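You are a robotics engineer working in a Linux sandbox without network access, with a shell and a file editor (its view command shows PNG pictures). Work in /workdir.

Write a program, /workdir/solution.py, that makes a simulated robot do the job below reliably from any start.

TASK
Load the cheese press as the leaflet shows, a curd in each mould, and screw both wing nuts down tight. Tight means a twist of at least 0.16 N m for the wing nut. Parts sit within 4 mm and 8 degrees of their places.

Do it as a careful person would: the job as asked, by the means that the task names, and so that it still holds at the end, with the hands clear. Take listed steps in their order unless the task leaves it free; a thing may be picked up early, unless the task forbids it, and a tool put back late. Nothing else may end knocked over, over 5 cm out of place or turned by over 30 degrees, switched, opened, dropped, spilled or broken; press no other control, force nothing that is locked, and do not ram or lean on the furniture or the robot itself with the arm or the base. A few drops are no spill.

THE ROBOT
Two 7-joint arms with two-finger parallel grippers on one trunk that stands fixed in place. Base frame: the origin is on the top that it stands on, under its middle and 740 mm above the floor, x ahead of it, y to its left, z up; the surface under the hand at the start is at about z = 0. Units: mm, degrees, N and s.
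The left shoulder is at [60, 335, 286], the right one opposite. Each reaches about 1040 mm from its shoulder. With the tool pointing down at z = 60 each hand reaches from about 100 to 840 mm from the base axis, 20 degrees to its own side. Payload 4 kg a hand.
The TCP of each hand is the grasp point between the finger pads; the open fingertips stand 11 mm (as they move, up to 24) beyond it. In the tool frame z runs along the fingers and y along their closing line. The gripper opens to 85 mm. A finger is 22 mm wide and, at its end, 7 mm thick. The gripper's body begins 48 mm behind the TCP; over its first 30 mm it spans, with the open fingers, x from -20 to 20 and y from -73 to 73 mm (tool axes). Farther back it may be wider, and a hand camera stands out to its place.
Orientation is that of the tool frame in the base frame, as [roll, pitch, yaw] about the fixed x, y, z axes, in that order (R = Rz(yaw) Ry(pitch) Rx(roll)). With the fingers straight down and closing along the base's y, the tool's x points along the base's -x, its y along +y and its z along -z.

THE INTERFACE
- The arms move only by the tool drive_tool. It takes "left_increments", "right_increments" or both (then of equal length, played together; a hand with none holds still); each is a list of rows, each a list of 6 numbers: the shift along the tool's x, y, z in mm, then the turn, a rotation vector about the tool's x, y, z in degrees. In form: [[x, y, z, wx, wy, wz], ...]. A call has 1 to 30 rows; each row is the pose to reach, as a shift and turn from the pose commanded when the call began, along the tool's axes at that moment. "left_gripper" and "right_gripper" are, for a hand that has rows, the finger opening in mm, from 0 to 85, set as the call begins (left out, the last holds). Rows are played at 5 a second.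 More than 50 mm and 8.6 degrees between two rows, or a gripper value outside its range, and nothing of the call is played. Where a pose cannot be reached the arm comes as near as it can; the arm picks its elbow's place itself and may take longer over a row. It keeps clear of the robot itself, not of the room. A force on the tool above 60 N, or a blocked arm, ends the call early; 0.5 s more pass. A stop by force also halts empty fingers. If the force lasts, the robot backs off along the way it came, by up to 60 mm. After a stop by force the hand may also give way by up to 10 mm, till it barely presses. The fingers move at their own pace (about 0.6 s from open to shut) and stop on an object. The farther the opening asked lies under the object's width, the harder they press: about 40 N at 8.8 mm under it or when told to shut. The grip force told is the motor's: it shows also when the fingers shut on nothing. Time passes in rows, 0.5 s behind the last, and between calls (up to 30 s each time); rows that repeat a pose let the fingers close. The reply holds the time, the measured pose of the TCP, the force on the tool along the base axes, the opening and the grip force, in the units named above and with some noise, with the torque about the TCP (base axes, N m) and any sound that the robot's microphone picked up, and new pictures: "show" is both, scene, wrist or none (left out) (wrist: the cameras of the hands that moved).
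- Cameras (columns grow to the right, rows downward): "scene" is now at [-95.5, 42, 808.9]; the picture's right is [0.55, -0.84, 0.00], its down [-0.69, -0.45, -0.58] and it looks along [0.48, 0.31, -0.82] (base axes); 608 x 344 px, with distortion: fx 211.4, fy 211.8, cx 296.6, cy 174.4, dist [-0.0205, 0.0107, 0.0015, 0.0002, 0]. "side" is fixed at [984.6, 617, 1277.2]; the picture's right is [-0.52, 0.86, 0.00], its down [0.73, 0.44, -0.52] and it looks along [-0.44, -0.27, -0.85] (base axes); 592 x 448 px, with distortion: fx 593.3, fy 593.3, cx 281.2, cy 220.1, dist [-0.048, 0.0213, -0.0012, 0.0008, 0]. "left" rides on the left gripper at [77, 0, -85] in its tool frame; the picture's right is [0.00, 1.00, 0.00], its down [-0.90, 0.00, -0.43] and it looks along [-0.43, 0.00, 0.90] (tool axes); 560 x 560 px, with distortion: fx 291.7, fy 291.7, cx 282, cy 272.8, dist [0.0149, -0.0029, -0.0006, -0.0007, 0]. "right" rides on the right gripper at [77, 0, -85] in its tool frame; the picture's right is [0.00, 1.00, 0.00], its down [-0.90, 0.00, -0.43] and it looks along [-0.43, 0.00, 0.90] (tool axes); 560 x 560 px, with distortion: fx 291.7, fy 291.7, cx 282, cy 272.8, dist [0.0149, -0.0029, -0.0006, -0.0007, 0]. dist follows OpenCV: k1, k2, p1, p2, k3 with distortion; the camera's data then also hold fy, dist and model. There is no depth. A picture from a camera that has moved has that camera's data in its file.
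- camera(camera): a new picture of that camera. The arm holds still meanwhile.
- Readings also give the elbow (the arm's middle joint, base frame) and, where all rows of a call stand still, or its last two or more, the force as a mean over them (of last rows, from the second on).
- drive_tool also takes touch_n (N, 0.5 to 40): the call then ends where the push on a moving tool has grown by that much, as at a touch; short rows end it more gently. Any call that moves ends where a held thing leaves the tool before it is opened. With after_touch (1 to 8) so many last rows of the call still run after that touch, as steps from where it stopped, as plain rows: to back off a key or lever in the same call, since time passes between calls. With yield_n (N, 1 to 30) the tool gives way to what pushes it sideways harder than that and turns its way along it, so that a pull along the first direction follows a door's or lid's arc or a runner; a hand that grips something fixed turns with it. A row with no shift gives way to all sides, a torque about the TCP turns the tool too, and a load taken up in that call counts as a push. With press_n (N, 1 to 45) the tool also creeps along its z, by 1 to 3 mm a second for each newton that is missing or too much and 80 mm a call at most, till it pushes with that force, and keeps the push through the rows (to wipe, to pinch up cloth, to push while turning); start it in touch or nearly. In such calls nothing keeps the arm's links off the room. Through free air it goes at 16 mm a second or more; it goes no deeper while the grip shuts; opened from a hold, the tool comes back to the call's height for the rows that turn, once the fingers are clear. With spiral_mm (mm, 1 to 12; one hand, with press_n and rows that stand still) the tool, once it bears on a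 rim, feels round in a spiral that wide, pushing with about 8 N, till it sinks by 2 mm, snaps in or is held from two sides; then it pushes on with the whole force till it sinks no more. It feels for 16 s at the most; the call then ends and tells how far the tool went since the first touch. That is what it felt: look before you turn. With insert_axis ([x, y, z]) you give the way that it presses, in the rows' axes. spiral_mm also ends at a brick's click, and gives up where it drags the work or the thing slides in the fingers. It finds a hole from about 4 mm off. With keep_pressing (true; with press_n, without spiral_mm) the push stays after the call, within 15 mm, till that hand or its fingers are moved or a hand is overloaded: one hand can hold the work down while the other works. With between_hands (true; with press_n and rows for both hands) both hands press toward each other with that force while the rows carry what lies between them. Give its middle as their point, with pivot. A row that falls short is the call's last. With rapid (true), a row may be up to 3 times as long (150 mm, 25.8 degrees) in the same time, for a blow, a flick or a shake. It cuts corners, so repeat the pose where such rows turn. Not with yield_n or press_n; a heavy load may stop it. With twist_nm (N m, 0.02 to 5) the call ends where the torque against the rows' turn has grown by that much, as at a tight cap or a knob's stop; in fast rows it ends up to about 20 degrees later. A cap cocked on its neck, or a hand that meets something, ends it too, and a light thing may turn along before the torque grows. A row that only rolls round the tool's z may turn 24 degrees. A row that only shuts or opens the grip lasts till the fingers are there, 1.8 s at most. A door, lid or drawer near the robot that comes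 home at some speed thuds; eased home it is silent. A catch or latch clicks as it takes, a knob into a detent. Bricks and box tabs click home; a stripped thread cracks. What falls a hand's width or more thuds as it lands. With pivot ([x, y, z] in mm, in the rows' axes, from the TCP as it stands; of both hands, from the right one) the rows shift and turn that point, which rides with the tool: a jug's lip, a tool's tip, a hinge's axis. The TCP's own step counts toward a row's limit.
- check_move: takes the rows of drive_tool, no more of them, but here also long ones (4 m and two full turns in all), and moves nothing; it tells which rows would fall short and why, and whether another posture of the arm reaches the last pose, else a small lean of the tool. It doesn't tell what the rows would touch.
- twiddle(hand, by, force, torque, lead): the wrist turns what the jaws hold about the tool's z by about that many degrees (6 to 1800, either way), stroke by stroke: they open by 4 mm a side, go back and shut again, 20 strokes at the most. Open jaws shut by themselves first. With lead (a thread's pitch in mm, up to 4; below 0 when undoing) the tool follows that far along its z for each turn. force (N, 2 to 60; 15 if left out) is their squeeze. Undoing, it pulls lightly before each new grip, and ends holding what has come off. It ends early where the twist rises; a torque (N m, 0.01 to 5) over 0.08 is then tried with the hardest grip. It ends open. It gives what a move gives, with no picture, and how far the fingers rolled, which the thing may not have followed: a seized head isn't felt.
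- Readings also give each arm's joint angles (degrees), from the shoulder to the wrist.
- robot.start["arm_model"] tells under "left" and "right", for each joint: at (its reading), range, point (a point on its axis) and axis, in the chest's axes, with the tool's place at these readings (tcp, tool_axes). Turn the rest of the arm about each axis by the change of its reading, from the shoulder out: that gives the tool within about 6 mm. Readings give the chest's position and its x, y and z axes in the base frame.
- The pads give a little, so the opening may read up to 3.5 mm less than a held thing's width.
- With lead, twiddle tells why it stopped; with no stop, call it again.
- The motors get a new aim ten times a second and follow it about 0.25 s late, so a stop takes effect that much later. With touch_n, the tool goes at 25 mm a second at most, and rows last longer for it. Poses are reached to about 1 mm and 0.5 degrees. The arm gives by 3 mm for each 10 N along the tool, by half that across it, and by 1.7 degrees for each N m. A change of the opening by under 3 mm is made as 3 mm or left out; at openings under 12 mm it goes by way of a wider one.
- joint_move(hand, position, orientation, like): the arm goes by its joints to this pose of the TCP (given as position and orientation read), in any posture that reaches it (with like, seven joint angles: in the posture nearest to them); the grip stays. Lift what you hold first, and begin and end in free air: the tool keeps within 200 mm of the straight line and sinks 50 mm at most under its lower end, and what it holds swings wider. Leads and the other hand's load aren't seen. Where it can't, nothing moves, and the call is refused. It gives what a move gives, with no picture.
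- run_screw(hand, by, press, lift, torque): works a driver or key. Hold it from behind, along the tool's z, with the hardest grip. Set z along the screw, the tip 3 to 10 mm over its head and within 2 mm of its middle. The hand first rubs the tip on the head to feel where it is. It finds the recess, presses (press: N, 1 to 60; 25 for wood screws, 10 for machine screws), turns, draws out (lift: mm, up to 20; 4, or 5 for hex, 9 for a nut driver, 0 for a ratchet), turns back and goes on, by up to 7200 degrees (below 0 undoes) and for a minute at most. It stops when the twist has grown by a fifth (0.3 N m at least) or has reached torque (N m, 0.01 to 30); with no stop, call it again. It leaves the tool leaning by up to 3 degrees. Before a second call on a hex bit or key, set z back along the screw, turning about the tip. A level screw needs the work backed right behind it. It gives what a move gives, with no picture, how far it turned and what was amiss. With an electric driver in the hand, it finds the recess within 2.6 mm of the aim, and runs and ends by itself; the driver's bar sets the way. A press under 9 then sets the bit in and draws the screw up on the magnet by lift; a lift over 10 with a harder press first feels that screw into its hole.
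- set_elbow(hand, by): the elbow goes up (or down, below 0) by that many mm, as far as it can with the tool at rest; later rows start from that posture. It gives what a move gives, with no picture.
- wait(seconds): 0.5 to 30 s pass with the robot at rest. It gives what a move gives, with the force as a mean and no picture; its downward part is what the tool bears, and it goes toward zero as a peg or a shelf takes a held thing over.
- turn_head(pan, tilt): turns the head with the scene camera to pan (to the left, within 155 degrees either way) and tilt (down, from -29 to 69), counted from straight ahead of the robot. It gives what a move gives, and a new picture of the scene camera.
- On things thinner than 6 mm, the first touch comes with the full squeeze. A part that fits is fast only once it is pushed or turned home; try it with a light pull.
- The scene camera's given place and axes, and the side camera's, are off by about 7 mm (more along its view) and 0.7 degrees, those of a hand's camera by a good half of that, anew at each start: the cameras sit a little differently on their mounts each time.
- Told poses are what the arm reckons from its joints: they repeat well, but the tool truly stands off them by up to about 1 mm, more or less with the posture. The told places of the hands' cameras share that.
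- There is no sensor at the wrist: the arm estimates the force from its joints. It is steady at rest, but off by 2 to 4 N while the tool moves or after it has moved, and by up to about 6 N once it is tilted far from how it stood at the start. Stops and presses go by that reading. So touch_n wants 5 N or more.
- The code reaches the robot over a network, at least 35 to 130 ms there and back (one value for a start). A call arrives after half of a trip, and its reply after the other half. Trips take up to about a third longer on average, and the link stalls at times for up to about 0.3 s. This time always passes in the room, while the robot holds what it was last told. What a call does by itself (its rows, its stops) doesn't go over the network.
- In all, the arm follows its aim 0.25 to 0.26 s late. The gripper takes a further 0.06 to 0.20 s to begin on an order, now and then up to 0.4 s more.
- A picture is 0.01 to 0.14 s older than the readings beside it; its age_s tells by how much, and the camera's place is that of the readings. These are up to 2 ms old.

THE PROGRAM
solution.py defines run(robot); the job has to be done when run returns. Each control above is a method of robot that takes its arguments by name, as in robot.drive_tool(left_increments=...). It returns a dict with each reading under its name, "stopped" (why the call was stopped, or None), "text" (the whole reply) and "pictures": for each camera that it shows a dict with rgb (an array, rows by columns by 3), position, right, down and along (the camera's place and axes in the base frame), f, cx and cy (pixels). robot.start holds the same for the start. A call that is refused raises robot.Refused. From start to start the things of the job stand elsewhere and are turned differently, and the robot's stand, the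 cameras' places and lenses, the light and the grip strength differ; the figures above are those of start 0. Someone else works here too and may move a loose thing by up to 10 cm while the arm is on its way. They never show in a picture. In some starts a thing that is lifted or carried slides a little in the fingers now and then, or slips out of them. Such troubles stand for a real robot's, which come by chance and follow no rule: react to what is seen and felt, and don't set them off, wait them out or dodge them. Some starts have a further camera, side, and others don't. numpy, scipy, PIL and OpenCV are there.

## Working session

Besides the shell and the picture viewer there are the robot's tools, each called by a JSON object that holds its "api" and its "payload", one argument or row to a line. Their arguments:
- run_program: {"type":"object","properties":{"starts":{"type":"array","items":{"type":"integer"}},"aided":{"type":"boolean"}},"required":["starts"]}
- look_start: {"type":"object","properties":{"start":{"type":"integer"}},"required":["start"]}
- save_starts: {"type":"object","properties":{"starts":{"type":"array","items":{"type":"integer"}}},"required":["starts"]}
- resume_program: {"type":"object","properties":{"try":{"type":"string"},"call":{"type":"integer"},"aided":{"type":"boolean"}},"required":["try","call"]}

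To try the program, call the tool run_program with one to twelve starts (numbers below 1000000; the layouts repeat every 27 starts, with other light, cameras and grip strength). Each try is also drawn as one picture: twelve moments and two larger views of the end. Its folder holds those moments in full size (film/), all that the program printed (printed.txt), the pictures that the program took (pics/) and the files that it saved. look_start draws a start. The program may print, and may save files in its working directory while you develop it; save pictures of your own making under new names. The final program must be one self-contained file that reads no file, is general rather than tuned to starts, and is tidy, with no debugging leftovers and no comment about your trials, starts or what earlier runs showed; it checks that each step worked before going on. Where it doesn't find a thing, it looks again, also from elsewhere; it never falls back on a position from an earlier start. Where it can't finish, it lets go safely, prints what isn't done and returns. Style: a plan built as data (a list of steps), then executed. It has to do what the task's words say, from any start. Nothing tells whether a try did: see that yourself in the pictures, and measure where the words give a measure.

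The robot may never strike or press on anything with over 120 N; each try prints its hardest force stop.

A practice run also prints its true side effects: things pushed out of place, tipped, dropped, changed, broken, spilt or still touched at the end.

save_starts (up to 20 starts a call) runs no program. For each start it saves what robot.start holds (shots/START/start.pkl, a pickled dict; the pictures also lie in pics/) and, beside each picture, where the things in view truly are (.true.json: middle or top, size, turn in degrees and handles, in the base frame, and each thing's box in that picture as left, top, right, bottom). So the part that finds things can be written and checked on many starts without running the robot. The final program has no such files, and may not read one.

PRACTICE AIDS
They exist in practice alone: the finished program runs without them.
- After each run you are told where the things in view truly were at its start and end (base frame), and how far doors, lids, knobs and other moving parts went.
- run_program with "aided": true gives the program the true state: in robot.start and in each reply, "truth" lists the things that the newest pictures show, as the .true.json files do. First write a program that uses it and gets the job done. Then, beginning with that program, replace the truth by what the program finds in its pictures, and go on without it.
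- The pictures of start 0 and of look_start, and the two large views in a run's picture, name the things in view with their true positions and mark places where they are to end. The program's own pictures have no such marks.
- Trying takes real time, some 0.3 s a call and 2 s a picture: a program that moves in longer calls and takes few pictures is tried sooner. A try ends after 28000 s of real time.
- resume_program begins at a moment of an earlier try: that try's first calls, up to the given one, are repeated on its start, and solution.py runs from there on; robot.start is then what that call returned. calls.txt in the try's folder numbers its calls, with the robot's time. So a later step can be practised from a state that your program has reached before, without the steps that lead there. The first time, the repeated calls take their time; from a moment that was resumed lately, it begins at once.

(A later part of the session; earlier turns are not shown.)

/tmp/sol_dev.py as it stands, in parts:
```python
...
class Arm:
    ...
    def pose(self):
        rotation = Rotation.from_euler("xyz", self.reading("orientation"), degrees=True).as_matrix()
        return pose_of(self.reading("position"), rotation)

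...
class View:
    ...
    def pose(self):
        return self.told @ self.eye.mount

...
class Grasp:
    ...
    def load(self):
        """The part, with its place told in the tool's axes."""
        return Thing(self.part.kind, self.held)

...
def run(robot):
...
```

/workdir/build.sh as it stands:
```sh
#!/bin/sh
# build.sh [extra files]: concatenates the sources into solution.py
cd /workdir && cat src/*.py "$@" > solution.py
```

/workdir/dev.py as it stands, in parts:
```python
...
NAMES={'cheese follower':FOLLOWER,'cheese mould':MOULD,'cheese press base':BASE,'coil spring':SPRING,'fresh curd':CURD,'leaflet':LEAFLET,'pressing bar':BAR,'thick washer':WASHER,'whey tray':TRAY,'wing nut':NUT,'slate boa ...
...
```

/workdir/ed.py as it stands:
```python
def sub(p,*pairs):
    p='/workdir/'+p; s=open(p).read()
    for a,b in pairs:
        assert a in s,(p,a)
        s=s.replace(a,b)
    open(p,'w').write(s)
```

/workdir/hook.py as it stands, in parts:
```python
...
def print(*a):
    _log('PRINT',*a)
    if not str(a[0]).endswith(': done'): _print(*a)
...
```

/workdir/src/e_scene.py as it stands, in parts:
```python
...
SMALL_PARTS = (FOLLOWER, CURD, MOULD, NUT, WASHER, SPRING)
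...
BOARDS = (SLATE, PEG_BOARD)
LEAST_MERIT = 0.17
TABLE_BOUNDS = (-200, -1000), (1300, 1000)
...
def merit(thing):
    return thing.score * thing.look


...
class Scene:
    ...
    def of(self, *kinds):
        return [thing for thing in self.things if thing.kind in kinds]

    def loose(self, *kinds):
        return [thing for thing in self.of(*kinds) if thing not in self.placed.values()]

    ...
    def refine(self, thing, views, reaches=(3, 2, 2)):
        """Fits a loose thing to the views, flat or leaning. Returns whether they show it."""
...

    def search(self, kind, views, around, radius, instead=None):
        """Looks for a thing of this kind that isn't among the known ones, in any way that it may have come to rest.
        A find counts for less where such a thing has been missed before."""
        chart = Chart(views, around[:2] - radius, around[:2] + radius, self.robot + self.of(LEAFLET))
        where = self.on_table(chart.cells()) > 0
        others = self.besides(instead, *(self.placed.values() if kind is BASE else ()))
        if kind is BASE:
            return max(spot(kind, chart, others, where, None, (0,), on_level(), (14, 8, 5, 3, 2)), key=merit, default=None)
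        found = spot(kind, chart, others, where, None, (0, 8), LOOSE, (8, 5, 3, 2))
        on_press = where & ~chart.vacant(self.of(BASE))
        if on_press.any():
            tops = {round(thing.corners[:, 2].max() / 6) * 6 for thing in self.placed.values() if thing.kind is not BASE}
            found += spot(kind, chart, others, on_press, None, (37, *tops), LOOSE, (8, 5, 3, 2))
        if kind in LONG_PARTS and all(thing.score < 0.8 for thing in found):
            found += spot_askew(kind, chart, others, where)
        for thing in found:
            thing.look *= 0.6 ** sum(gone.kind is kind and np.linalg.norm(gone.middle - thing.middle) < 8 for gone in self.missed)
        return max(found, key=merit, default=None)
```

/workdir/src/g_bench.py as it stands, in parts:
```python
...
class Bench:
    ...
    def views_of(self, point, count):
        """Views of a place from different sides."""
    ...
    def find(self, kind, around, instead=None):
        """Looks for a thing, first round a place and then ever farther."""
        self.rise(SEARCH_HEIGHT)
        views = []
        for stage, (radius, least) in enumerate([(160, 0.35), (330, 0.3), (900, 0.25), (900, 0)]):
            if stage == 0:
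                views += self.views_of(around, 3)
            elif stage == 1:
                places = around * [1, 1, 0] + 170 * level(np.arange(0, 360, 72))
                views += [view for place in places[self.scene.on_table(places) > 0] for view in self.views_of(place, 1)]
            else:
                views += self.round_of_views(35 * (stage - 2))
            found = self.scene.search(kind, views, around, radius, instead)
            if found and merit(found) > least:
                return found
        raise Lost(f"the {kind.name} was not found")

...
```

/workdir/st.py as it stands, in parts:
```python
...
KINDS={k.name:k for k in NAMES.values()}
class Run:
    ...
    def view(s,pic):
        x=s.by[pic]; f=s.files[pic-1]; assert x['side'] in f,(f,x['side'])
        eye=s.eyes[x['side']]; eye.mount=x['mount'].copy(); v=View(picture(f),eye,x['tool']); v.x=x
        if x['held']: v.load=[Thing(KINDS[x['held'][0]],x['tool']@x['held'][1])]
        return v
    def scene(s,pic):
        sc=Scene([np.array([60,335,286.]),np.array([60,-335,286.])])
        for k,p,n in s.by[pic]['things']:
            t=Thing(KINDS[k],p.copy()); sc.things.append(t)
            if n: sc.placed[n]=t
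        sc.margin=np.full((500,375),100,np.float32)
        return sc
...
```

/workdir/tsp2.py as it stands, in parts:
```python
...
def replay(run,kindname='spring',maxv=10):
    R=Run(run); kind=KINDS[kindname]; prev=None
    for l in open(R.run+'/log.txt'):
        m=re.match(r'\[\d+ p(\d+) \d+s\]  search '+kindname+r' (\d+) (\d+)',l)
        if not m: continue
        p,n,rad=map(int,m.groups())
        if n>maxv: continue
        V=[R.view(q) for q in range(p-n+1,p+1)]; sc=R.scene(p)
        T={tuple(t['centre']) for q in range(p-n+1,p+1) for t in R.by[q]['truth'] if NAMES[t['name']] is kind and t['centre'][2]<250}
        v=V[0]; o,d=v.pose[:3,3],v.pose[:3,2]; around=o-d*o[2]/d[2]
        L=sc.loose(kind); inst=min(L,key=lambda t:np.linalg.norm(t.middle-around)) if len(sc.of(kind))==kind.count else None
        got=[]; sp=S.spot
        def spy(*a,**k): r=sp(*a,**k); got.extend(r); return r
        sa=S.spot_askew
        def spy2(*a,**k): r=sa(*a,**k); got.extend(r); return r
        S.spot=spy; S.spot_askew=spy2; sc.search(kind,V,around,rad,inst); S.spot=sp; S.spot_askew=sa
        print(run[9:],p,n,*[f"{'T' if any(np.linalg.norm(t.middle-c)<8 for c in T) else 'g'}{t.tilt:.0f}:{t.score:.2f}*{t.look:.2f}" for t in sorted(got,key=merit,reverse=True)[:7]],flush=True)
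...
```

```bash
cd /workdir && python3 - <<'E'
from ed import sub
sub('src/e_scene.py',('''    def search(self, kind, views, around, radius, instead=None):
''','''    def catch_up(self, views, around, radius, sought):
        """Follows up the small parts round a place that have been knocked away from where they were."""
        for thing in self.loose(*SMALL_PARTS):
            if thing is not sought and np.linalg.norm((thing.middle - around)[:2]) < radius:
                before = thing.pose
                found = not self.refine(thing, views) and self.search(thing.kind, views, thing.middle, radius, thing)
                thing.pose = found.pose if found and merit(found) > CLEAR_MERIT else before

    def search(self, kind, views, around, radius, instead=None):
'''),('LEAST_MERIT = 0.17','LEAST_MERIT, CLEAR_MERIT = 0.17, 0.35'))
sub('src/g_bench.py',('''                views += self.views_of(around, 3)
''','''                views += self.views_of(around, 3)
                self.scene.catch_up(views, around, radius, instead)
'''),('[(160, 0.35),','[(160, CLEAR_MERIT),'))
E
./build.sh; cat > tcu.py <<'E'
from st import *
import re
def replay(run):
    R=Run(run)
    for l in open(R.run+'/log.txt'):
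        m=re.match(r'\[\d+ p(\d+) \d+s\]  search ([a-z ]+) (\d+) (\d+)',l)
        if not m: continue
        p,n,rad=int(m[1]),int(m[3]),int(m[4]); kind=KINDS[m[2]]
        if rad!=160 or n==0 or p not in R.by: continue
        V=[R.view(q) for q in range(p-n+1,p+1)]; sc=R.scene(p)
        v=V[0]; o,d=v.pose[:3,3],v.pose[:3,2]; around=o-d*o[2]/d[2]
        L=sc.loose(kind); inst=min(L,key=lambda t:np.linalg.norm(t.middle-around)) if L and len(sc.of(kind))==kind.count else None
        old={t:t.middle for t in sc.things}; t0=time.time(); asked=[]; s0=sc.search
        sc.search=lambda *a:(asked.append(a[0].name),s0(*a))[1]
        sc.catch_up(V,around,rad,inst)
        out=[]
        for t in sc.things:
            if np.linalg.norm(t.middle-old[t])>.01:
                T=[np.array(x['centre']) for q in range(p-n+1,p+1) for x in R.by[q]['truth'] if NAMES[x['name']] is t.kind]
                out.append(f"{t.kind.name} moved {np.linalg.norm(t.middle-old[t]):.0f} err {min([999]+[np.linalg.norm(old[t]-c) for c in T]):.0f}->{min([999]+[np.linalg.norm(t.middle-c) for c in T]):.0f}")
        if asked: print(run[5:],p,kind.name,asked,out,f'{time.time()-t0:.1f}s',flush=True)
        if '141' in run and p>36: break
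for r in sys.argv[1:]: replay(r)
E
nproc; ls -d runs/040_* runs/044_* runs/041_* | xargs -n 4 -P 2 timeout 550 python3 tcu.py 2>&1 | tail -60
```

```text
2
Traceback (most recent call last):
  File "/workdir/tcu.py", line 1, in <module>
    from st import *
  File "/workdir/st.py", line 1, in <module>
    from dev import *
  File "/workdir/dev.py", line 8, in <module>
    NAMES={'cheese follower':FOLLOWER,'cheese mould':MOULD,'cheese press base':BASE,'coil spring':SPRING,'fresh curd':CURD,'leaflet':LEAFLET,'pressing bar':BAR,'thick washer':WASHER,'whey tray':TRAY,'wing nut':NUT,'slate board':SLATE,'peg board':PEG_BOARD}
                             ^^^^^^^^
NameError: name 'FOLLOWER' is not defined
040_start117 66 follower ['spring'] ['spring moved 33 err 35->3'] 0.8s
040_start117 77 follower ['spring'] ['spring moved 37 err 35->2'] 0.8s
040_start118 42 mould ['curd', 'spring'] ['curd moved 56 err 57->1'] 1.2s
040_start118 53 curd ['spring'] ['spring moved 33 err 35->3'] 0.8s
040_start118 74 follower ['spring'] [] 0.9s
040_start118 83 follower ['spring'] ['spring moved 33 err 35->2'] 0.7s
040_start119 50 curd ['follower'] ['follower moved 51 err 52->2'] 0.6s
041_start134 33 mould ['spring'] [] 0.8s
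041_start134 42 mould ['spring'] [] 0.9s
044_start135 24 whey tray ['spring'] ['spring moved 7 err 7->1'] 0.5s
044_start135 57 follower ['spring'] ['spring moved 7 err 7->1'] 0.9s
044_start138 25 whey tray ['follower', 'wing nut'] ['follower moved 16 err 16->2'] 1.3s
044_start138 57 follower ['wing nut'] ['wing nut moved 8 err 9->2'] 1.6s
044_start140 21 whey tray ['spring'] [] 0.5s
044_start141 32 whey tray ['follower', 'wing nut'] ['follower moved 92 err 91->1', 'wing nut moved 22 err 22->1'] 1.5s
044_start141 35 whey tray ['follower', 'wing nut'] ['follower moved 92 err 91->1', 'wing nut moved 22 err 22->1'] 1.6s
044_start141 38 whey tray ['follower', 'wing nut'] ['follower moved 92 err 91->1', 'wing nut moved 22 err 22->1'] 1.6s
```

```bash
cd /workdir && head -12 dev.py; timeout 570 python3 tcu.py runs/040_start12[1-4] runs/039_* runs/038_* runs/037_* 2>&1 | tail -60
```

```text
import glob,json,sys,time,types,numpy as np,cv2
np.set_printoptions(suppress=True,precision=2,linewidth=200)
src=''.join(open(f).read() for f in sorted(glob.glob('/workdir/src/*.py')))
open('/tmp/sol_dev.py','w').write(src); sys.path.insert(0,'/tmp')
from sol_dev import *
import sol_dev as S
from cam import hcat,vcat
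NAMES={'cheese follower':FOLLOWER,'cheese mould':MOULD,'cheese press base':BASE,'coil spring':SPRING,'fresh curd':CURD,'leaflet':LEAFLET,'pressing bar':BAR,'thick washer':WASHER,'whey tray':TRAY,'wing nut':NUT,'slate board':SLATE,'peg board':PEG_BOARD}
def picture(f):
    d=json.load(open(f.replace('.png','.json'))); d['rgb']=cv2.imread(f)[...,::-1]; return d
def new_eyes(): return {'left':Eye(3,.4),'right':Eye(3,.4),'scene':Eye(7,.7)}
def load(run,eyes=None,first=1,last=10**6):
```

```bash
cd /workdir && ./build.sh hook.py && python3 -c "import solution" && df -h /workdir | tail -1
```

```text
/dev/vda        252G  7.1G   75G   9% /
```

{"api": "run_program", "payload": {
  "starts": [143,144,145,146,147,148,149,150,151,152],
  "aided": true
}}

```text
start 143: the program ran to its end; ended at 1327 s after 784 calls; force stops 0; side effects: none; picture: runs/045_start143/film.png
truly, at the start (base frame, mm): cheese press base middle [292.0, 203.0, 109.0], turned -96.0 degrees; whey tray middle [220.0, 533.0, 10.0], turned 9.0 degrees; pressing bar middle [208.0, -101.0, 10.0], turned -90.0 degrees; cheese mould middle [624.0, 488.0, 35.0], turned 84.0 degrees; fresh curd middle [453.0, 273.0, 27.0], turned 155.0 degrees; cheese follower middle [575.0, 247.0, 22.0], turned 58.0 degrees; coil spring middle [340.0, -272.0, 20.0], turned 164.0 degrees; thick washer middle [401.0, -241.0, 4.0], turned -29.0 degrees; cheese mould middle [506.0, 673.0, 35.0], turned -72.0 degrees; fresh curd middle [429.0, 190.0, 27.0], turned -101.0 degrees; cheese follower middle [383.0, 417.0, 22.0], turned -85.0 degrees; coil spring middle [59.0, 92.0, 20.0], turned 49.0 degrees; thick washer middle [85.0, 202.0, 4.0], turned 114.0 degrees; wing nut middle [155.0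, 177.0, 10.0], turned -59.0 degrees; wing nut middle [373.0, -158.0, 10.0], turned 121.0 degrees; leaflet middle [570.0, -107.0, 133.0], turned -96.0 degrees
truly, at the end (base frame, mm): cheese press base middle [292.0, 203.0, 109.0], turned -96.0 degrees; whey tray middle [291.0, 202.0, 45.0], turned -96.0 degrees; pressing bar middle [292.0, 202.0, 151.0], turned -96.0 degrees; cheese mould middle [286.0, 163.0, 74.0], turned -25.0 degrees; fresh curd middle [286.0, 163.0, 70.0], turned 133.0 degrees; cheese follower middle [294.0, 242.0, 119.0], turned 47.0 degrees; coil spring middle [279.0, 91.0, 181.0], turned 177.0 degrees; thick washer middle [280.0, 91.0, 205.0], turned -18.0 degrees; cheese mould middle [294.0, 242.0, 74.0], turned -133.0 degrees; fresh curd middle [295.0, 243.0, 70.0], turned -91.0 degrees; cheese follower middle [286.0, 163.0, 119.0], turned -127.0 degrees; coil spring middle [304.0, 313.0, 181.0], turned -45.0 degrees; thick washer middle [304.0, 314.0, 205.0], turned 74.0 degrees; wing nut middle [304.0, 314.0, 221.0], turned 67.0 degrees; wing nut middle [279.0, 91.0, 221.0], turned 17.0 degrees; slate board middle [496.0, 494.0, 4.0], turned -95.0 degrees
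fit the tray: the whey tray is not where it was
fit the first mould: stopped in row 10 (left hand): the held thing left the tool; the commanded pose is now the measured one
fit the first mould: it slipped out of the fingers
The press is loaded and both wing nuts are tight.

start 144: the program ran to its end; ended at 1334 s after 768 calls; force stops 0; side effects: none; picture: runs/045_start144/film.png
truly, at the start (base frame, mm): cheese press base middle [261.0, -180.0, 109.0], turned -93.0 degrees; whey tray middle [214.0, 102.0, 10.0], turned 102.0 degrees; pressing bar middle [355.0, -496.0, 10.0], turned -78.0 degrees; cheese mould middle [173.0, 306.0, 35.0], turned 170.0 degrees; fresh curd middle [526.0, 261.0, 35.0], turned -170.0 degrees; cheese follower middle [532.0, 42.0, 22.0], turned -2.0 degrees; coil spring middle [413.0, -129.0, 20.0], turned -16.0 degrees; thick washer middle [609.0, -525.0, 4.0], turned -94.0 degrees; cheese mould middle [386.0, 207.0, 35.0], turned -108.0 degrees; fresh curd middle [323.0, 368.0, 27.0], turned -141.0 degrees; cheese follower middle [491.0, -62.0, 22.0], turned -76.0 degrees; coil spring middle [542.0, -597.0, 20.0], turned -157.0 degrees; thick washer middle [499.0, -535.0, 9.0], turned 95.0 degrees; wing nut middle [213.0, -426.0, 10.0], turned 144.0 degrees; wing nut middle [518.0, -291.0, 10.0], turned -141.0 degrees; slate board middle [505.0, 193.0, 4.0], turned -82.0 degrees
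truly, at the end (base frame, mm): cheese press base middle [262.0, -181.0, 109.0], turned -93.0 degrees; whey tray middle [261.0, -181.0, 45.0], turned 87.0 degrees; pressing bar middle [263.0, -182.0, 151.0], turned 87.0 degrees; cheese mould middle [264.0, -141.0, 74.0], turned 138.0 degrees; fresh curd middle [259.0, -221.0, 70.0], turned 128.0 degrees; cheese follower middle [264.0, -141.0, 119.0], turned -44.0 degrees; coil spring middle [256.0, -291.0, 181.0], turned -38.0 degrees; thick washer middle [256.0, -293.0, 205.0], turned -63.0 degrees; cheese mould middle [259.0, -221.0, 74.0], turned -149.0 degrees; fresh curd middle [265.0, -141.0, 70.0], turned 147.0 degrees; cheese follower middle [259.0, -221.0, 119.0], turned -103.0 degrees; coil spring middle [269.0, -69.0, 181.0], turned -77.0 degrees; thick washer middle [269.0, -69.0, 205.0], turned 163.0 degrees; wing nut middle [268.0, -69.0, 221.0], turned -50.0 degrees; wing nut middle [256.0, -293.0, 221.0], turned -100.0 degrees; peg board middle [446.0, -437.0, 12.0], turned -81.0 degrees
fit the second mould: stopped in row 14 (right hand): the held thing left the tool; the commanded pose is now the measured one
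fit the second follower: stopped in row 5 (left hand): the held thing left the tool; the commanded pose is now the measured one
The press is loaded and both wing nuts are tight.

start 145: the program ran to its end; ended at 1199 s after 724 calls; force stops 0; side effects: none; picture: runs/045_start145/film.png
truly, at the start (base frame, mm): cheese press base middle [326.0, -154.0, 109.0], turned -76.0 degrees; whey tray middle [161.0, 142.0, 10.0], turned 33.0 degrees; pressing bar middle [224.0, -598.0, 10.0], turned 69.0 degrees; cheese mould middle [381.0, 167.0, 35.0], turned -79.0 degrees; fresh curd middle [598.0, 146.0, 27.0], turned 0.0 degrees; cheese follower middle [352.0, 78.0, 22.0], turned -63.0 degrees; coil spring middle [503.0, -24.0, 20.0], turned 134.0 degrees; thick washer middle [182.0, -329.0, 4.0], turned 13.0 degrees; cheese mould middle [111.0, -111.0, 35.0], turned -20.0 degrees; fresh curd middle [482.0, -111.0, 27.0], turned -167.0 degrees; cheese follower middle [616.0, -21.0, 22.0], turned -74.0 degrees; coil spring middle [386.0, -538.0, 28.0], turned 140.0 degrees; thick washer middle [453.0, -359.0, 4.0], turned 151.0 degrees; wing nut middle [447.0, -575.0, 10.0], turned 79.0 degrees; wing nut middle [384.0, -657.0, 10.0], turned 58.0 degrees; slate board middle [475.0, 108.0, 4.0], turned -89.0 degrees
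truly, at the end (base frame, mm): cheese press base middle [326.0, -154.0, 109.0], turned -76.0 degrees; whey tray middle [325.0, -155.0, 45.0], turned 104.0 degrees; pressing bar middle [326.0, -154.0, 151.0], turned 105.0 degrees; cheese mould middle [336.0, -195.0, 74.0], turned -99.0 degrees; fresh curd middle [316.0, -118.0, 70.0], turned -41.0 degrees; cheese follower middle [336.0, -195.0, 119.0], turned -92.0 degrees; coil spring middle [354.0, -264.0, 181.0], turned 104.0 degrees; thick washer middle [299.0, -46.0, 205.0], turned 38.0 degrees; cheese mould middle [316.0, -117.0, 74.0], turned -98.0 degrees; fresh curd middle [337.0, -195.0, 70.0], turned -173.0 degrees; cheese follower middle [315.0, -117.0, 119.0], turned -101.0 degrees; coil spring middle [298.0, -46.0, 181.0], turned -137.0 degrees; thick washer middle [353.0, -263.0, 205.0], turned 164.0 degrees; wing nut middle [298.0, -46.0, 221.0], turned -62.0 degrees; wing nut middle [353.0, -263.0, 221.0], turned -103.0 degrees; peg board middle [358.0, -456.0, 12.0], turned -81.0 degrees
fit the tray: the whey tray is not where it was
The press is loaded and both wing nuts are tight.

start 146: the program ran to its end; ended at 1116 s after 679 calls; force stops 0; side effects: none; picture: runs/045_start146/film.png
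truly, at the start (base frame, mm): cheese press base middle [525.0, -132.0, 109.0], turned -108.0 degrees; whey tray middle [246.0, -74.0, 10.0], turned -13.0 degrees; pressing bar middle [815.0, -207.0, 10.0], turned -16.0 degrees; cheese mould middle [45.0, 133.0, 35.0], turned 28.0 degrees; fresh curd middle [535.0, 99.0, 27.0], turned 170.0 degrees; cheese follower middle [247.0, 44.0, 22.0], turned 163.0 degrees; coil spring middle [666.0, -21.0, 20.0], turned -45.0 degrees; thick washer middle [761.0, -104.0, 12.0], turned 29.0 degrees; cheese mould middle [86.0, -49.0, 35.0], turned -9.0 degrees; fresh curd middle [312.0, -262.0, 27.0], turned -74.0 degrees; cheese follower middle [457.0, 115.0, 22.0], turned 37.0 degrees; coil spring middle [813.0, 1.0, 20.0], turned 48.0 degrees; thick washer middle [652.0, -241.0, 4.0], turned 137.0 degrees; wing nut middle [786.0, -338.0, 10.0], turned -178.0 degrees; wing nut middle [957.0, -110.0, 10.0], turned 103.0 degrees; slate board middle [240.0, 135.0, 4.0], turned -12.0 degrees
truly, at the end (base frame, mm): cheese press base middle [524.0, -133.0, 109.0], turned -109.0 degrees; whey tray middle [524.0, -134.0, 45.0], turned -109.0 degrees; pressing bar middle [525.0, -133.0, 151.0], turned 71.0 degrees; cheese mould middle [537.0, -97.0, 74.0], turned -34.0 degrees; fresh curd middle [536.0, -97.0, 70.0], turned 149.0 degrees; cheese follower middle [537.0, -97.0, 119.0], turned 128.0 degrees; coil spring middle [488.0, -239.0, 181.0], turned -72.0 degrees; thick washer middle [562.0, -28.0, 205.0], turned 54.0 degrees; cheese mould middle [511.0, -173.0, 74.0], turned 43.0 degrees; fresh curd middle [510.0, -173.0, 70.0], turned -52.0 degrees; cheese follower middle [511.0, -173.0, 119.0], turned 11.0 degrees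; coil spring middle [561.0, -28.0, 181.0], turned 36.0 degrees; thick washer middle [487.0, -239.0, 205.0], turned 133.0 degrees; wing nut middle [487.0, -239.0, 221.0], turned -111.0 degrees; wing nut middle [561.0, -27.0, 221.0], turned -77.0 degrees
The press is loaded and both wing nuts are tight.

start 147: the program ran to its end; ended at 1188 s after 695 calls; force stops 0; side effects: none; picture: runs/045_start147/film.png
truly, at the start (base frame, mm): cheese press base middle [309.0, 162.0, 109.0], turned -107.0 degrees; whey tray middle [282.0, 474.0, 10.0], turned 2.0 degrees; pressing bar middle [77.0, -137.0, 10.0], turned 81.0 degrees; cheese mould middle [485.0, 599.0, 35.0], turned 174.0 degrees; fresh curd middle [592.0, 549.0, 27.0], turned 59.0 degrees; cheese follower middle [493.0, 212.0, 22.0], turned -156.0 degrees; coil spring middle [479.0, 119.0, 20.0], turned -138.0 degrees; thick washer middle [131.0, 121.0, 4.0], turned -173.0 degrees; cheese mould middle [363.0, 639.0, 35.0], turned -131.0 degrees; fresh curd middle [630.0, 333.0, 27.0], turned -84.0 degrees; cheese follower middle [592.0, 240.0, 22.0], turned -4.0 degrees; coil spring middle [169.0, -92.0, 28.0], turned 147.0 degrees; thick washer middle [308.0, -223.0, 4.0], turned 28.0 degrees; wing nut middle [404.0, -15.0, 10.0], turned 72.0 degrees; wing nut middle [341.0, -151.0, 10.0], turned 86.0 degrees; leaflet middle [503.0, -218.0, 133.0], turned -106.0 degrees
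truly, at the end (base frame, mm): cheese press base middle [306.0, 164.0, 109.0], turned -108.0 degrees; whey tray middle [305.0, 164.0, 45.0], turned -107.0 degrees; pressing bar middle [306.0, 164.0, 151.0], turned 73.0 degrees; cheese mould middle [316.0, 201.0, 74.0], turned 112.0 degrees; fresh curd middle [291.0, 125.0, 70.0], turned -3.0 degrees; cheese follower middle [316.0, 201.0, 119.0], turned -169.0 degrees; coil spring middle [272.0, 57.0, 181.0], turned -133.0 degrees; thick washer middle [272.0, 58.0, 205.0], turned 170.0 degrees; cheese mould middle [292.0, 125.0, 74.0], turned 142.0 degrees; fresh curd middle [316.0, 202.0, 70.0], turned -107.0 degrees; cheese follower middle [292.0, 125.0, 119.0], turned -36.0 degrees; coil spring middle [340.0, 271.0, 181.0], turned -140.0 degrees; thick washer middle [339.0, 271.0, 205.0], turned 112.0 degrees; wing nut middle [340.0, 271.0, 221.0], turned -138.0 degrees; wing nut middle [272.0, 57.0, 221.0], turned 135.0 degrees; slate board middle [518.0, 420.0, 4.0], turned -103.0 degrees
The press is loaded and both wing nuts are tight.

start 148: the program ran to its end; ended at 1198 s after 699 calls; force stops 0; side effects: none; picture: runs/045_start148/film.png
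truly, at the start (base frame, mm): cheese press base middle [317.0, 182.0, 109.0], turned -87.0 degrees; whey tray middle [145.0, 515.0, 10.0], turned 164.0 degrees; pressing bar middle [273.0, -132.0, 10.0], turned -88.0 degrees; cheese mould middle [360.0, 522.0, 35.0], turned -93.0 degrees; fresh curd middle [471.0, 214.0, 27.0], turned -27.0 degrees; cheese follower middle [213.0, 394.0, 22.0], turned -131.0 degrees; coil spring middle [452.0, 125.0, 20.0], turned -38.0 degrees; thick washer middle [469.0, -195.0, 4.0], turned 97.0 degrees; cheese mould middle [508.0, 331.0, 35.0], turned -136.0 degrees; fresh curd middle [359.0, 403.0, 27.0], turned 48.0 degrees; cheese follower middle [156.0, 99.0, 22.0], turned -72.0 degrees; coil spring middle [455.0, 69.0, 20.0], turned -66.0 degrees; thick washer middle [192.0, -124.0, 4.0], turned 27.0 degrees; wing nut middle [84.0, -10.0, 10.0], turned 95.0 degrees; wing nut middle [422.0, -144.0, 10.0], turned -5.0 degrees; slate board middle [464.0, 478.0, 4.0], turned -88.0 degrees
truly, at the end (base frame, mm): cheese press base middle [319.0, 182.0, 109.0], turned -87.0 degrees; whey tray middle [320.0, 181.0, 45.0], turned 93.0 degrees; pressing bar middle [320.0, 183.0, 151.0], turned -87.0 degrees; cheese mould middle [319.0, 221.0, 74.0], turned -164.0 degrees; fresh curd middle [325.0, 141.0, 70.0], turned -43.0 degrees; cheese follower middle [319.0, 221.0, 119.0], turned -144.0 degrees; coil spring middle [313.0, 294.0, 181.0], turned -16.0 degrees; thick washer middle [312.0, 294.0, 205.0], turned 128.0 degrees; cheese mould middle [324.0, 141.0, 74.0], turned -175.0 degrees; fresh curd middle [320.0, 221.0, 70.0], turned 10.0 degrees; cheese follower middle [324.0, 141.0, 119.0], turned -91.0 degrees; coil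 spring middle [327.0, 71.0, 181.0], turned -65.0 degrees; thick washer middle [326.0, 70.0, 205.0], turned 62.0 degrees; wing nut middle [313.0, 294.0, 221.0], turned -104.0 degrees; wing nut middle [326.0, 70.0, 221.0], turned -153.0 degrees; slate board middle [464.0, 478.0, 4.0], turned -88.0 degrees
The press is loaded and both wing nuts are tight.

start 149: the program ran to its end; ended at 1285 s after 739 calls; force stops 0; side effects: none; picture: runs/045_start149/film.png
truly, at the start (base frame, mm): cheese press base middle [265.0, -132.0, 109.0], turned -79.0 degrees; whey tray middle [86.0, 164.0, 10.0], turned 23.0 degrees; pressing bar middle [228.0, -554.0, 10.0], turned -100.0 degrees; cheese mould middle [218.0, 345.0, 35.0], turned -67.0 degrees; fresh curd middle [344.0, 308.0, 27.0], turned 95.0 degrees; cheese follower middle [497.0, -98.0, 22.0], turned 158.0 degrees; coil spring middle [297.0, -309.0, 20.0], turned -87.0 degrees; thick washer middle [433.0, -440.0, 4.0], turned 11.0 degrees; cheese mould middle [498.0, 23.0, 35.0], turned 23.0 degrees; fresh curd middle [291.0, 110.0, 27.0], turned -101.0 degrees; cheese follower middle [95.0, -63.0, 22.0], turned 73.0 degrees; coil spring middle [506.0, -601.0, 20.0], turned -84.0 degrees; thick washer middle [325.0, -537.0, 8.0], turned 129.0 degrees; wing nut middle [444.0, -525.0, 10.0], turned 108.0 degrees; wing nut middle [464.0, -362.0, 10.0], turned -118.0 degrees; leaflet middle [612.0, -363.0, 133.0], turned -81.0 degrees
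truly, at the end (base frame, mm): cheese press base middle [266.0, -132.0, 109.0], turned -79.0 degrees; whey tray middle [267.0, -131.0, 45.0], turned 101.0 degrees; pressing bar middle [266.0, -133.0, 151.0], turned -79.0 degrees; cheese mould middle [260.0, -91.0, 74.0], turned -69.0 degrees; fresh curd middle [260.0, -90.0, 70.0], turned 88.0 degrees; cheese follower middle [275.0, -169.0, 119.0], turned -153.0 degrees; coil spring middle [245.0, -23.0, 181.0], turned -37.0 degrees; thick washer middle [287.0, -242.0, 205.0], turned 32.0 degrees; cheese mould middle [275.0, -169.0, 74.0], turned -7.0 degrees; fresh curd middle [274.0, -168.0, 70.0], turned -126.0 degrees; cheese follower middle [260.0, -91.0, 119.0], turned 56.0 degrees; coil spring middle [287.0, -243.0, 181.0], turned -33.0 degrees; thick washer middle [244.0, -22.0, 205.0], turned -136.0 degrees; wing nut middle [245.0, -22.0, 221.0], turned -47.0 degrees; wing nut middle [288.0, -242.0, 221.0], turned -85.0 degrees; peg board middle [350.0, -453.0, 12.0], turned -79.0 degrees
fit the first follower: stopped in row 5 (left hand): the held thing left the tool; the commanded pose is now the measured one
fit the second washer: it lies otherwise than was thought
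fit the second washer: the washer is not where it was
The press is loaded and both wing nuts are tight.

start 150: the program ran to its end; ended at 1433 s after 856 calls; force stops 0; side effects: none; picture: runs/045_start150/film.png
truly, at the start (base frame, mm): cheese press base middle [333.0, -115.0, 109.0], turned -84.0 degrees; whey tray middle [118.0, 147.0, 10.0], turned 93.0 degrees; pressing bar middle [304.0, -446.0, 10.0], turned 110.0 degrees; cheese mould middle [256.0, 321.0, 35.0], turned 8.0 degrees; fresh curd middle [467.0, 390.0, 27.0], turned -104.0 degrees; cheese follower middle [453.0, -6.0, 22.0], turned 84.0 degrees; coil spring middle [458.0, -344.0, 20.0], turned 8.0 degrees; thick washer middle [173.0, -444.0, 4.0], turned 75.0 degrees; cheese mould middle [358.0, 140.0, 35.0], turned -115.0 degrees; fresh curd middle [612.0, 57.0, 27.0], turned -44.0 degrees; cheese follower middle [477.0, -84.0, 22.0], turned -109.0 degrees; coil spring middle [509.0, -194.0, 20.0], turned -113.0 degrees; thick washer middle [418.0, -535.0, 11.0], turned -42.0 degrees; wing nut middle [166.0, -197.0, 10.0], turned 106.0 degrees; wing nut middle [520.0, -408.0, 10.0], turned -19.0 degrees; peg board middle [399.0, -429.0, 12.0], turned -83.0 degrees
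truly, at the end (base frame, mm): cheese press base middle [333.0, -116.0, 109.0], turned -84.0 degrees; whey tray middle [332.0, -115.0, 45.0], turned 96.0 degrees; pressing bar middle [333.0, -115.0, 151.0], turned 95.0 degrees; cheese mould middle [336.0, -155.0, 74.0], turned -36.0 degrees; fresh curd middle [328.0, -74.0, 70.0], turned -167.0 degrees; cheese follower middle [329.0, -75.0, 119.0], turned 69.0 degrees; coil spring middle [323.0, -4.0, 181.0], turned 59.0 degrees; thick washer middle [322.0, -4.0, 205.0], turned 91.0 degrees; cheese mould middle [329.0, -75.0, 74.0], turned -164.0 degrees; fresh curd middle [336.0, -154.0, 70.0], turned -79.0 degrees; cheese follower middle [336.0, -155.0, 119.0], turned -124.0 degrees; coil spring middle [344.0, -227.0, 181.0], turned -110.0 degrees; thick washer middle [344.0, -227.0, 205.0], turned 29.0 degrees; wing nut middle [322.0, -5.0, 221.0], turned -75.0 degrees; wing nut middle [344.0, -227.0, 221.0], turned 89.0 degrees; peg board middle [399.0, -429.0, 12.0], turned -83.0 degrees
fit the first mould: stopped in row 7 (right hand): the held thing left the tool; the commanded pose is now the measured one
fit the first mould: the mould is not where it was
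fit the second wing nut: stopped in row 6 (right hand): the held thing left the tool; the commanded pose is now the measured one
The press is loaded and both wing nuts are tight.

start 151: the program ran to its end; ended at 1193 s after 687 calls; force stops 0; side effects: none; picture: runs/045_start151/film.png
truly, at the start (base frame, mm): cheese press base middle [338.0, 130.0, 109.0], turned -104.0 degrees; whey tray middle [336.0, 411.0, 10.0], turned -3.0 degrees; pressing bar middle [215.0, -190.0, 10.0], turned -103.0 degrees; cheese mould middle [430.0, 526.0, 35.0], turned 103.0 degrees; fresh curd middle [530.0, 139.0, 27.0], turned -88.0 degrees; cheese follower middle [511.0, 433.0, 22.0], turned -153.0 degrees; coil spring middle [465.0, 46.0, 20.0], turned -149.0 degrees; thick washer middle [158.0, 65.0, 4.0], turned 157.0 degrees; cheese mould middle [265.0, 574.0, 35.0], turned -47.0 degrees; fresh curd middle [573.0, 301.0, 35.0], turned -145.0 degrees; cheese follower middle [187.0, 147.0, 22.0], turned 44.0 degrees; coil spring middle [552.0, 14.0, 20.0], turned -109.0 degrees; thick washer middle [94.0, -204.0, 4.0], turned -33.0 degrees; wing nut middle [409.0, -100.0, 10.0], turned 12.0 degrees; wing nut middle [335.0, -330.0, 10.0], turned -125.0 degrees; slate board middle [608.0, 356.0, 4.0], turned -90.0 degrees
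truly, at the end (base frame, mm): cheese press base middle [338.0, 131.0, 109.0], turned -104.0 degrees; whey tray middle [338.0, 131.0, 45.0], turned -104.0 degrees; pressing bar middle [339.0, 130.0, 151.0], turned -104.0 degrees; cheese mould middle [328.0, 92.0, 74.0], turned 35.0 degrees; fresh curd middle [327.0, 92.0, 70.0], turned -76.0 degrees; cheese follower middle [347.0, 171.0, 119.0], turned 167.0 degrees; coil spring middle [311.0, 23.0, 181.0], turned -166.0 degrees; thick washer middle [312.0, 22.0, 205.0], turned 139.0 degrees; cheese mould middle [347.0, 171.0, 74.0], turned -129.0 degrees; fresh curd middle [347.0, 170.0, 70.0], turned -171.0 degrees; cheese follower middle [328.0, 92.0, 119.0], turned 22.0 degrees; coil spring middle [367.0, 240.0, 181.0], turned -89.0 degrees; thick washer middle [366.0, 239.0, 205.0], turned 53.0 degrees; wing nut middle [366.0, 239.0, 221.0], turned -132.0 degrees; wing nut middle [311.0, 22.0, 221.0], turned -61.0 degrees
The press is loaded and both wing nuts are tight.

start 152: the program ran to its end; ended at 1233 s after 733 calls; force stops 0; side effects: none; picture: runs/045_start152/film.png
truly, at the start (base frame, mm): cheese press base middle [367.0, -173.0, 109.0], turned -79.0 degrees; whey tray middle [184.0, 127.0, 10.0], turned -130.0 degrees; pressing bar middle [324.0, -533.0, 10.0], turned -82.0 degrees; cheese mould middle [426.0, 290.0, 35.0], turned -143.0 degrees; fresh curd middle [399.0, 87.0, 27.0], turned 26.0 degrees; cheese follower middle [201.0, -69.0, 22.0], turned -71.0 degrees; coil spring middle [228.0, -332.0, 20.0], turned 136.0 degrees; thick washer middle [545.0, -153.0, 4.0], turned 160.0 degrees; cheese mould middle [461.0, 183.0, 35.0], turned -166.0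 degrees; fresh curd middle [628.0, 103.0, 27.0], turned -66.0 degrees; cheese follower middle [571.0, -227.0, 22.0], turned -171.0 degrees; coil spring middle [203.0, -175.0, 20.0], turned -40.0 degrees; thick washer middle [459.0, -468.0, 4.0], turned 134.0 degrees; wing nut middle [468.0, -642.0, 10.0], turned 70.0 degrees; wing nut middle [153.0, -305.0, 10.0], turned -66.0 degrees; leaflet middle [643.0, -501.0, 133.0], turned -86.0 degrees
truly, at the end (base frame, mm): cheese press base middle [368.0, -173.0, 109.0], turned -79.0 degrees; whey tray middle [369.0, -173.0, 45.0], turned -79.0 degrees; pressing bar middle [368.0, -173.0, 151.0], turned -80.0 degrees; cheese mould middle [361.0, -133.0, 74.0], turned 179.0 degrees; fresh curd middle [379.0, -213.0, 70.0], turned 5.0 degrees; cheese follower middle [361.0, -133.0, 119.0], turned -56.0 degrees; coil spring middle [390.0, -284.0, 181.0], turned 158.0 degrees; thick washer middle [389.0, -283.0, 205.0], turned 151.0 degrees; cheese mould middle [378.0, -212.0, 74.0], turned 162.0 degrees; fresh curd middle [362.0, -134.0, 70.0], turned -108.0 degrees; cheese follower middle [378.0, -212.0, 119.0], turned -160.0 degrees; coil spring middle [349.0, -64.0, 181.0], turned -18.0 degrees; thick washer middle [348.0, -63.0, 205.0], turned -142.0 degrees; wing nut middle [389.0, -283.0, 221.0], turned -95.0 degrees; wing nut middle [347.0, -63.0, 221.0], turned -66.0 degrees; peg board middle [392.0, -474.0, 12.0], turned -86.0 degrees
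The press is loaded and both wing nuts are tight.
```

```bash
cd /workdir && cat > off.py <<'E'
import pickle,glob,sys,numpy as np
np.set_printoptions(suppress=True,precision=1,linewidth=200)
rows=[]
for r in sorted(sum([glob.glob(f'runs/{n}_*') for n in sys.argv[1:]],[])):
    try: S=pickle.load(open(r+'/states.pkl','rb'))
    except Exception: continue
    if 'tight.' not in open(r+'/printed.txt').read(): continue
    for x in S[::-1]:
        T={}
        for t in x['truth']: T.setdefault(t['name'],[]).append(t)
        if all(len(T.get(n,[]))==c for n,c in [('cheese press base',1),('whey tray',1),('cheese mould',2),('fresh curd',2),('cheese follower',2),('thick washer',2),('coil spring',2)]): break
    else: continue
    b=T['cheese press base'][0]; a=np.radians(b['yaw']); ax=np.array([[np.cos(a),np.sin(a)],[-np.sin(a),np.cos(a)]])
    c=np.array(b['centre'][:2]); c=(2*c+np.mean([t['centre'][:2] for t in T['thick washer']],0))/3
    out={}
    for n,X in [('whey tray',0),('cheese mould',40),('fresh curd',40),('cheese follower',40)]:
        P=sorted([ax@(np.array(t['centre'][:2])-c) for t in T[n]],key=lambda p:p[0]); out[n]=[p-[np.sign(p[0])*X,0] for p in P]
    worst=max(np.linalg.norm(p) for P in out.values() for p in P); rows.append((worst,r,out))
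for w,r,o in sorted(rows,key=lambda x:-x[0])[:14]: print(r[5:],f'{w:.1f}',*[f'{n.split()[-1][:2]} '+' '.join(map(str,P)) for n,P in o.items()])
print(len(rows),np.percentile([r[0] for r in rows],[10,50,75,90,100]))
for n in rows[0][2]: A=np.array([p for r in rows for p in r[2][n]]); print(n,A.mean(0),A.std(0))
E
python3 off.py 037 038 039 040 044 045; cat src/c_shapes.py | sed -n 120,230p
```

```text
044_start140 3.9 tr [0.9 1. ] mo [1.9 1.7] [0.8 0.3] cu [2.9 2.6] [ 0.8 -0.7] fo [1.9 1.7] [0.8 0.3]
045_start148 3.9 tr [1.  0.8] mo [1.  1.9] [1.2 2.7] cu [1.1 2.9] [1.2 3.7] fo [1.  1.9] [1.2 2.7]
038_start102 3.4 tr [ 0.9 -1.1] mo [ 0.6 -1.2] [ 1.1 -2. ] cu [ 2.4 -2.4] [ 0.9 -3. ] fo [ 0.6 -1.2] [ 1.1 -2. ]
044_start135 3.4 tr [1.1 0.9] mo [1.8 0.7] [1.5 2. ] cu [2.9 1.5] [1.7 2.9] fo [1.8 0.7] [1.5 2. ]
040_start125 3.3 tr [0.2 0.1] mo [1.4 0.2] [ 1.  -0.4] cu [ 3.1 -1.2] [ 1.8 -1.5] fo [1.4 0.2] [ 1.  -0.4]
045_start149 3.3 tr [-0.8  1.3] mo [-1.6  1.1] [-1.9  1.9] cu [-2.3  2.3] [-3.1  1.1] fo [-1.6  1.1] [-1.9  1.9]
037_start83 3.3 tr [-1. -1.] mo [-1.  -2.3] [-1.   0.3] cu [-0.1 -3.3] [-1.   0.3] fo [-1.  -2.3] [-1.   0.3]
040_start119 3.3 tr [-0.4  0.7] mo [-0.6  1.4] [0.4 1.4] cu [-1.5  1.1] [-0.2  3.3] fo [-0.6  1.4] [0.4 1.4]
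045_start152 3.3 tr [0.2 0.8] mo [-0.6  0.6] [0.2 2.2] cu [0.5 1.4] [1.3 3. ] fo [-0.6  0.6] [0.2 2.2]
044_start132 3.1 tr [-1.   0.8] mo [-0.1  1.7] [0.  0.9] cu [-1.1  0.7] [-1.1  2.9] fo [-0.1  1.7] [-0.   1.9]
044_start128 3.0 tr [ 0.3 -0.9] mo [-0.8 -2.1] [-0.1 -1.4] cu [-0.4 -3. ] [ 0.2 -2.4] fo [-0.8 -2.1] [-0.1 -1.4]
044_start138 3.0 tr [1.  1.3] mo [0.4 2. ] [1.4 1.7] cu [0.2 3. ] [1.3 2.7] fo [0.4 2. ] [1.4 1.7]
039_start116 2.8 tr [-0.8 -0.3] mo [-1.  -0.5] [-1.5 -1.1] cu [-1.  -0.5] [-2.5 -1.3] fo [-2.  -0.6] [-1.5 -1.1]
045_start147 2.7 tr [ 0.4 -0.7] mo [ 1.8 -1.7] [ 1.5 -1.1] cu [ 0.9 -2. ] [ 1.8 -2. ] fo [ 1.8 -1.7] [ 1.5 -1.1]
53 [1.5 2.3 2.7 3.3 3.9]
whey tray [-0. -0.] [0.8 0.8]
cheese mould [0.2 0. ] [1.  1.2]
fresh curd [ 0.2 -0. ] [1.3 1.5]
cheese follower [0.1 0.1] [1.  1.2]
    def feelers(self):
        """Points on its edges and all over its underside, too close together for a rod to pass between them."""
        spans = zip(self.corners.min(0)[:2], self.corners.max(0)[:2])
        underside = [(x, y, 0) for x, y in product(*(np.linspace(a, b, int((b - a) / 14) + 2)[1:-1] for a, b in spans))]
        return np.r_[self.edges[::max(1, len(self.edges) // 90), 0], self.corners[::max(1, len(self.corners) // 24)], underside]

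    @cached_property
    def edge_tones(self):
        return np.array([TONES[solid.paint or self.paint] for solid in self.solids for _ in solid.edges])[self.exposed]

    def resting(self, rotation, x, y, yaw, support=0.0):
        rotation = turn(yaw * UP) @ rotation
        middle = rotation @ self.middle
        return pose_of([x - middle[0], y - middle[1], support - (self.corners @ rotation[2]).min()], rotation)


@dataclass(eq=False)
class Thing:
    kind: Kind
    pose: np.ndarray
    score: float = 0.0      # the share of its edges that the pictures show
    look: float = 1.0       # how well its paint and outline matched in the search
    sight: float = 0.0      # how many points on its edges the pictures could show

    @property
    def middle(self):
        return carry(self.pose, self.kind.middle)

    @property
    def axis(self):
        return self.pose[:3, 2]

    @property
    def tilt(self):
        return float(np.degrees(np.arccos(np.clip(self.axis[2], -1, 1))))

    @property
    def corners(self):
        return carry(self.pose, self.kind.corners)

    def turned(self, by):
        return replace(self, pose=nudged(self.pose, self.middle, np.r_[0, 0, 0, by]))

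    def reversed(self):
        return self.turned(180 * self.pose[:3, 0])

    def distance(self, points, within=60.0):
        """How far the points lie from the thing; exact enough up to the given distance."""
        points = carry(inverse(self.pose), points)
        distance = np.full(points.shape[:-1], within, float)
        for solid in self.kind.solids:
            near = np.linalg.norm(points - solid.middle, axis=-1) < solid.radius + within
            if near.any():
                distance[near] = np.minimum(distance[near], solid.distance(points[near]))
        return distance

    def hides(self, origin, points):
        hidden = np.zeros(len(points), bool)
        if np.linalg.norm(np.cross(unit(points - origin), self.middle - origin), axis=1).min() < self.kind.radius:
            back = inverse(self.pose)
            for solid in self.kind.solids:
                hidden |= solid.hides(carry(back, origin), carry(back, points))
        return hidden


ROD_X, ROD_TOP, MOULD_X = 112.0, 217.0, 40.0
WING = np.array([[9.5, 5], [20, 10], [24, 19], [20.5, 24], [15, 24], [8.5, 12.5]])
SHEET = pose_of([0, -96, 0], turn([62, 0, 0]))

BASE = Kind("press base", "wood", [
    Solid(oblong(140, 70), 0, 35, spacing=8, bevel=0.3),
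    *[Solid(disc(4, x, sides=16), 35, ROD_TOP, edges="none") for x in (-ROD_X, ROD_X)],
    *[Solid(disc(11, x, sides=24), 35, 39, edges="top", paint="bare") for x in (-ROD_X, ROD_X)],
], [(UPRIGHT, 35, "wood")], period=180)
TRAY = Kind("whey tray", "steel", [
    Solid(oblong(85, 45, corner=8), 0, 20, [Solid(oblong(82.3, 42.3, corner=5.3), 4, 20, edges="top")],
          edges="top", bevel=0.4),
], [(UPRIGHT, 20, "ridge")], period=180)
MOULD = Kind("mould", "white", [tube(29, 26, 0, 70, floor=4)],
             [(UPRIGHT, 70, "ridge"), (ON_SIDE, 29, "white"), (UPSIDE_DOWN, 70, "white")], count=2)
CURD = Kind("curd", "white", [Solid(disc(23.5), 0, 54, bulge=1.3)],
            [(UPRIGHT, 54, "white"), (ON_SIDE, 23, "cream")], count=2, reversible=True)
FOLLOWER = Kind("follower", "blue", [Solid(disc(25), 0, 12), Solid(disc(11.8), 12, 44)],
                [(UPRIGHT, 12, "blue"), (turn([0, 112.4, 0]), 20, "blue"), (UPSIDE_DOWN, 40, "blue")], count=2)
BAR = Kind("pressing bar", "red", [
    Solid(oblong(130, 18), 0, 20, [Solid(disc(6, x, sides=16), 0, 20, edges="top") for x in (-ROD_X, ROD_X)],
          spacing=8, bevel=0.3),
], [(UPRIGHT, 20, "red"), (turn([90, 0, 0]), 36, "red")], period=180, reversible=True)
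SPRING = Kind("spring", "coil", [tube(9, 6.7, 0, 38.7)], [(UPRIGHT, 38.7, "ridge"), (ON_SIDE, 9, "busy")], count=2, reversible=True)
WASHER = Kind("washer", "white", [tube(14, 5.2, 0, 8)], [(UPRIGHT, 8, "white"), (ON_SIDE, 14, "white")], count=2, reversible=True)
NUT = Kind("wing nut", "brass", [
    Solid(disc(9.5, sides=24), 0, 12.5),
    *[Solid(WING, -2.2, 2.2, place=pose_of(rotation=turn([0, 0, yaw]) @ turn([90, 0, 0])), spacing=3) for yaw in (0, 180)],
], [(turn([tilt, 0, 0]), height, "brass") for tilt, height in ((90, 10), (0, 14), (122.4, 9), (180, 14))], period=180, count=2)
SLATE = Kind("slate", "slate", [Solid(oblong(80, 40), 0, 8, edges="top")], [(UPRIGHT, 8, "slate")], period=180)
PEG_BOARD = Kind("peg board", "wood", [
    Solid(oblong(105, 28), 0, 8, edges="top"),
    *[Solid(disc(4.5, x, sides=8), 8, 24, edges="none") for x in (-75, -25, 25, 75)],
], [(UPRIGHT, 8, "wood")], period=180)
LEAFLET = Kind("leaflet", "white", [
    Solid(oblong(210, 148.5, y=148.5), -3, 0, edges="top", place=SHEET, spacing=15),
    Solid([[-92, 0], [97, 0], [44, 258]], -170, 170, edges="none", place=pose_of(rotation=turn([0, 0, 90]) @ turn([90, 0, 0]))),
], [])
MAST = Kind("mast", "", [
    Solid(disc(48, sides=16), 0, 90, edges="none"),
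    Solid(oblong(85, 28, x=-30), 85, 135, edges="none"),
    Solid(oblong(20, 18), 0, 520, edges="none", place=pose_of([5, 0, 125], turn([0, -6, 0]))),
], [])
COLUMN = Kind("column", "", [Solid(disc(55, sides=16), 0, 350, edges="none")], [])
```

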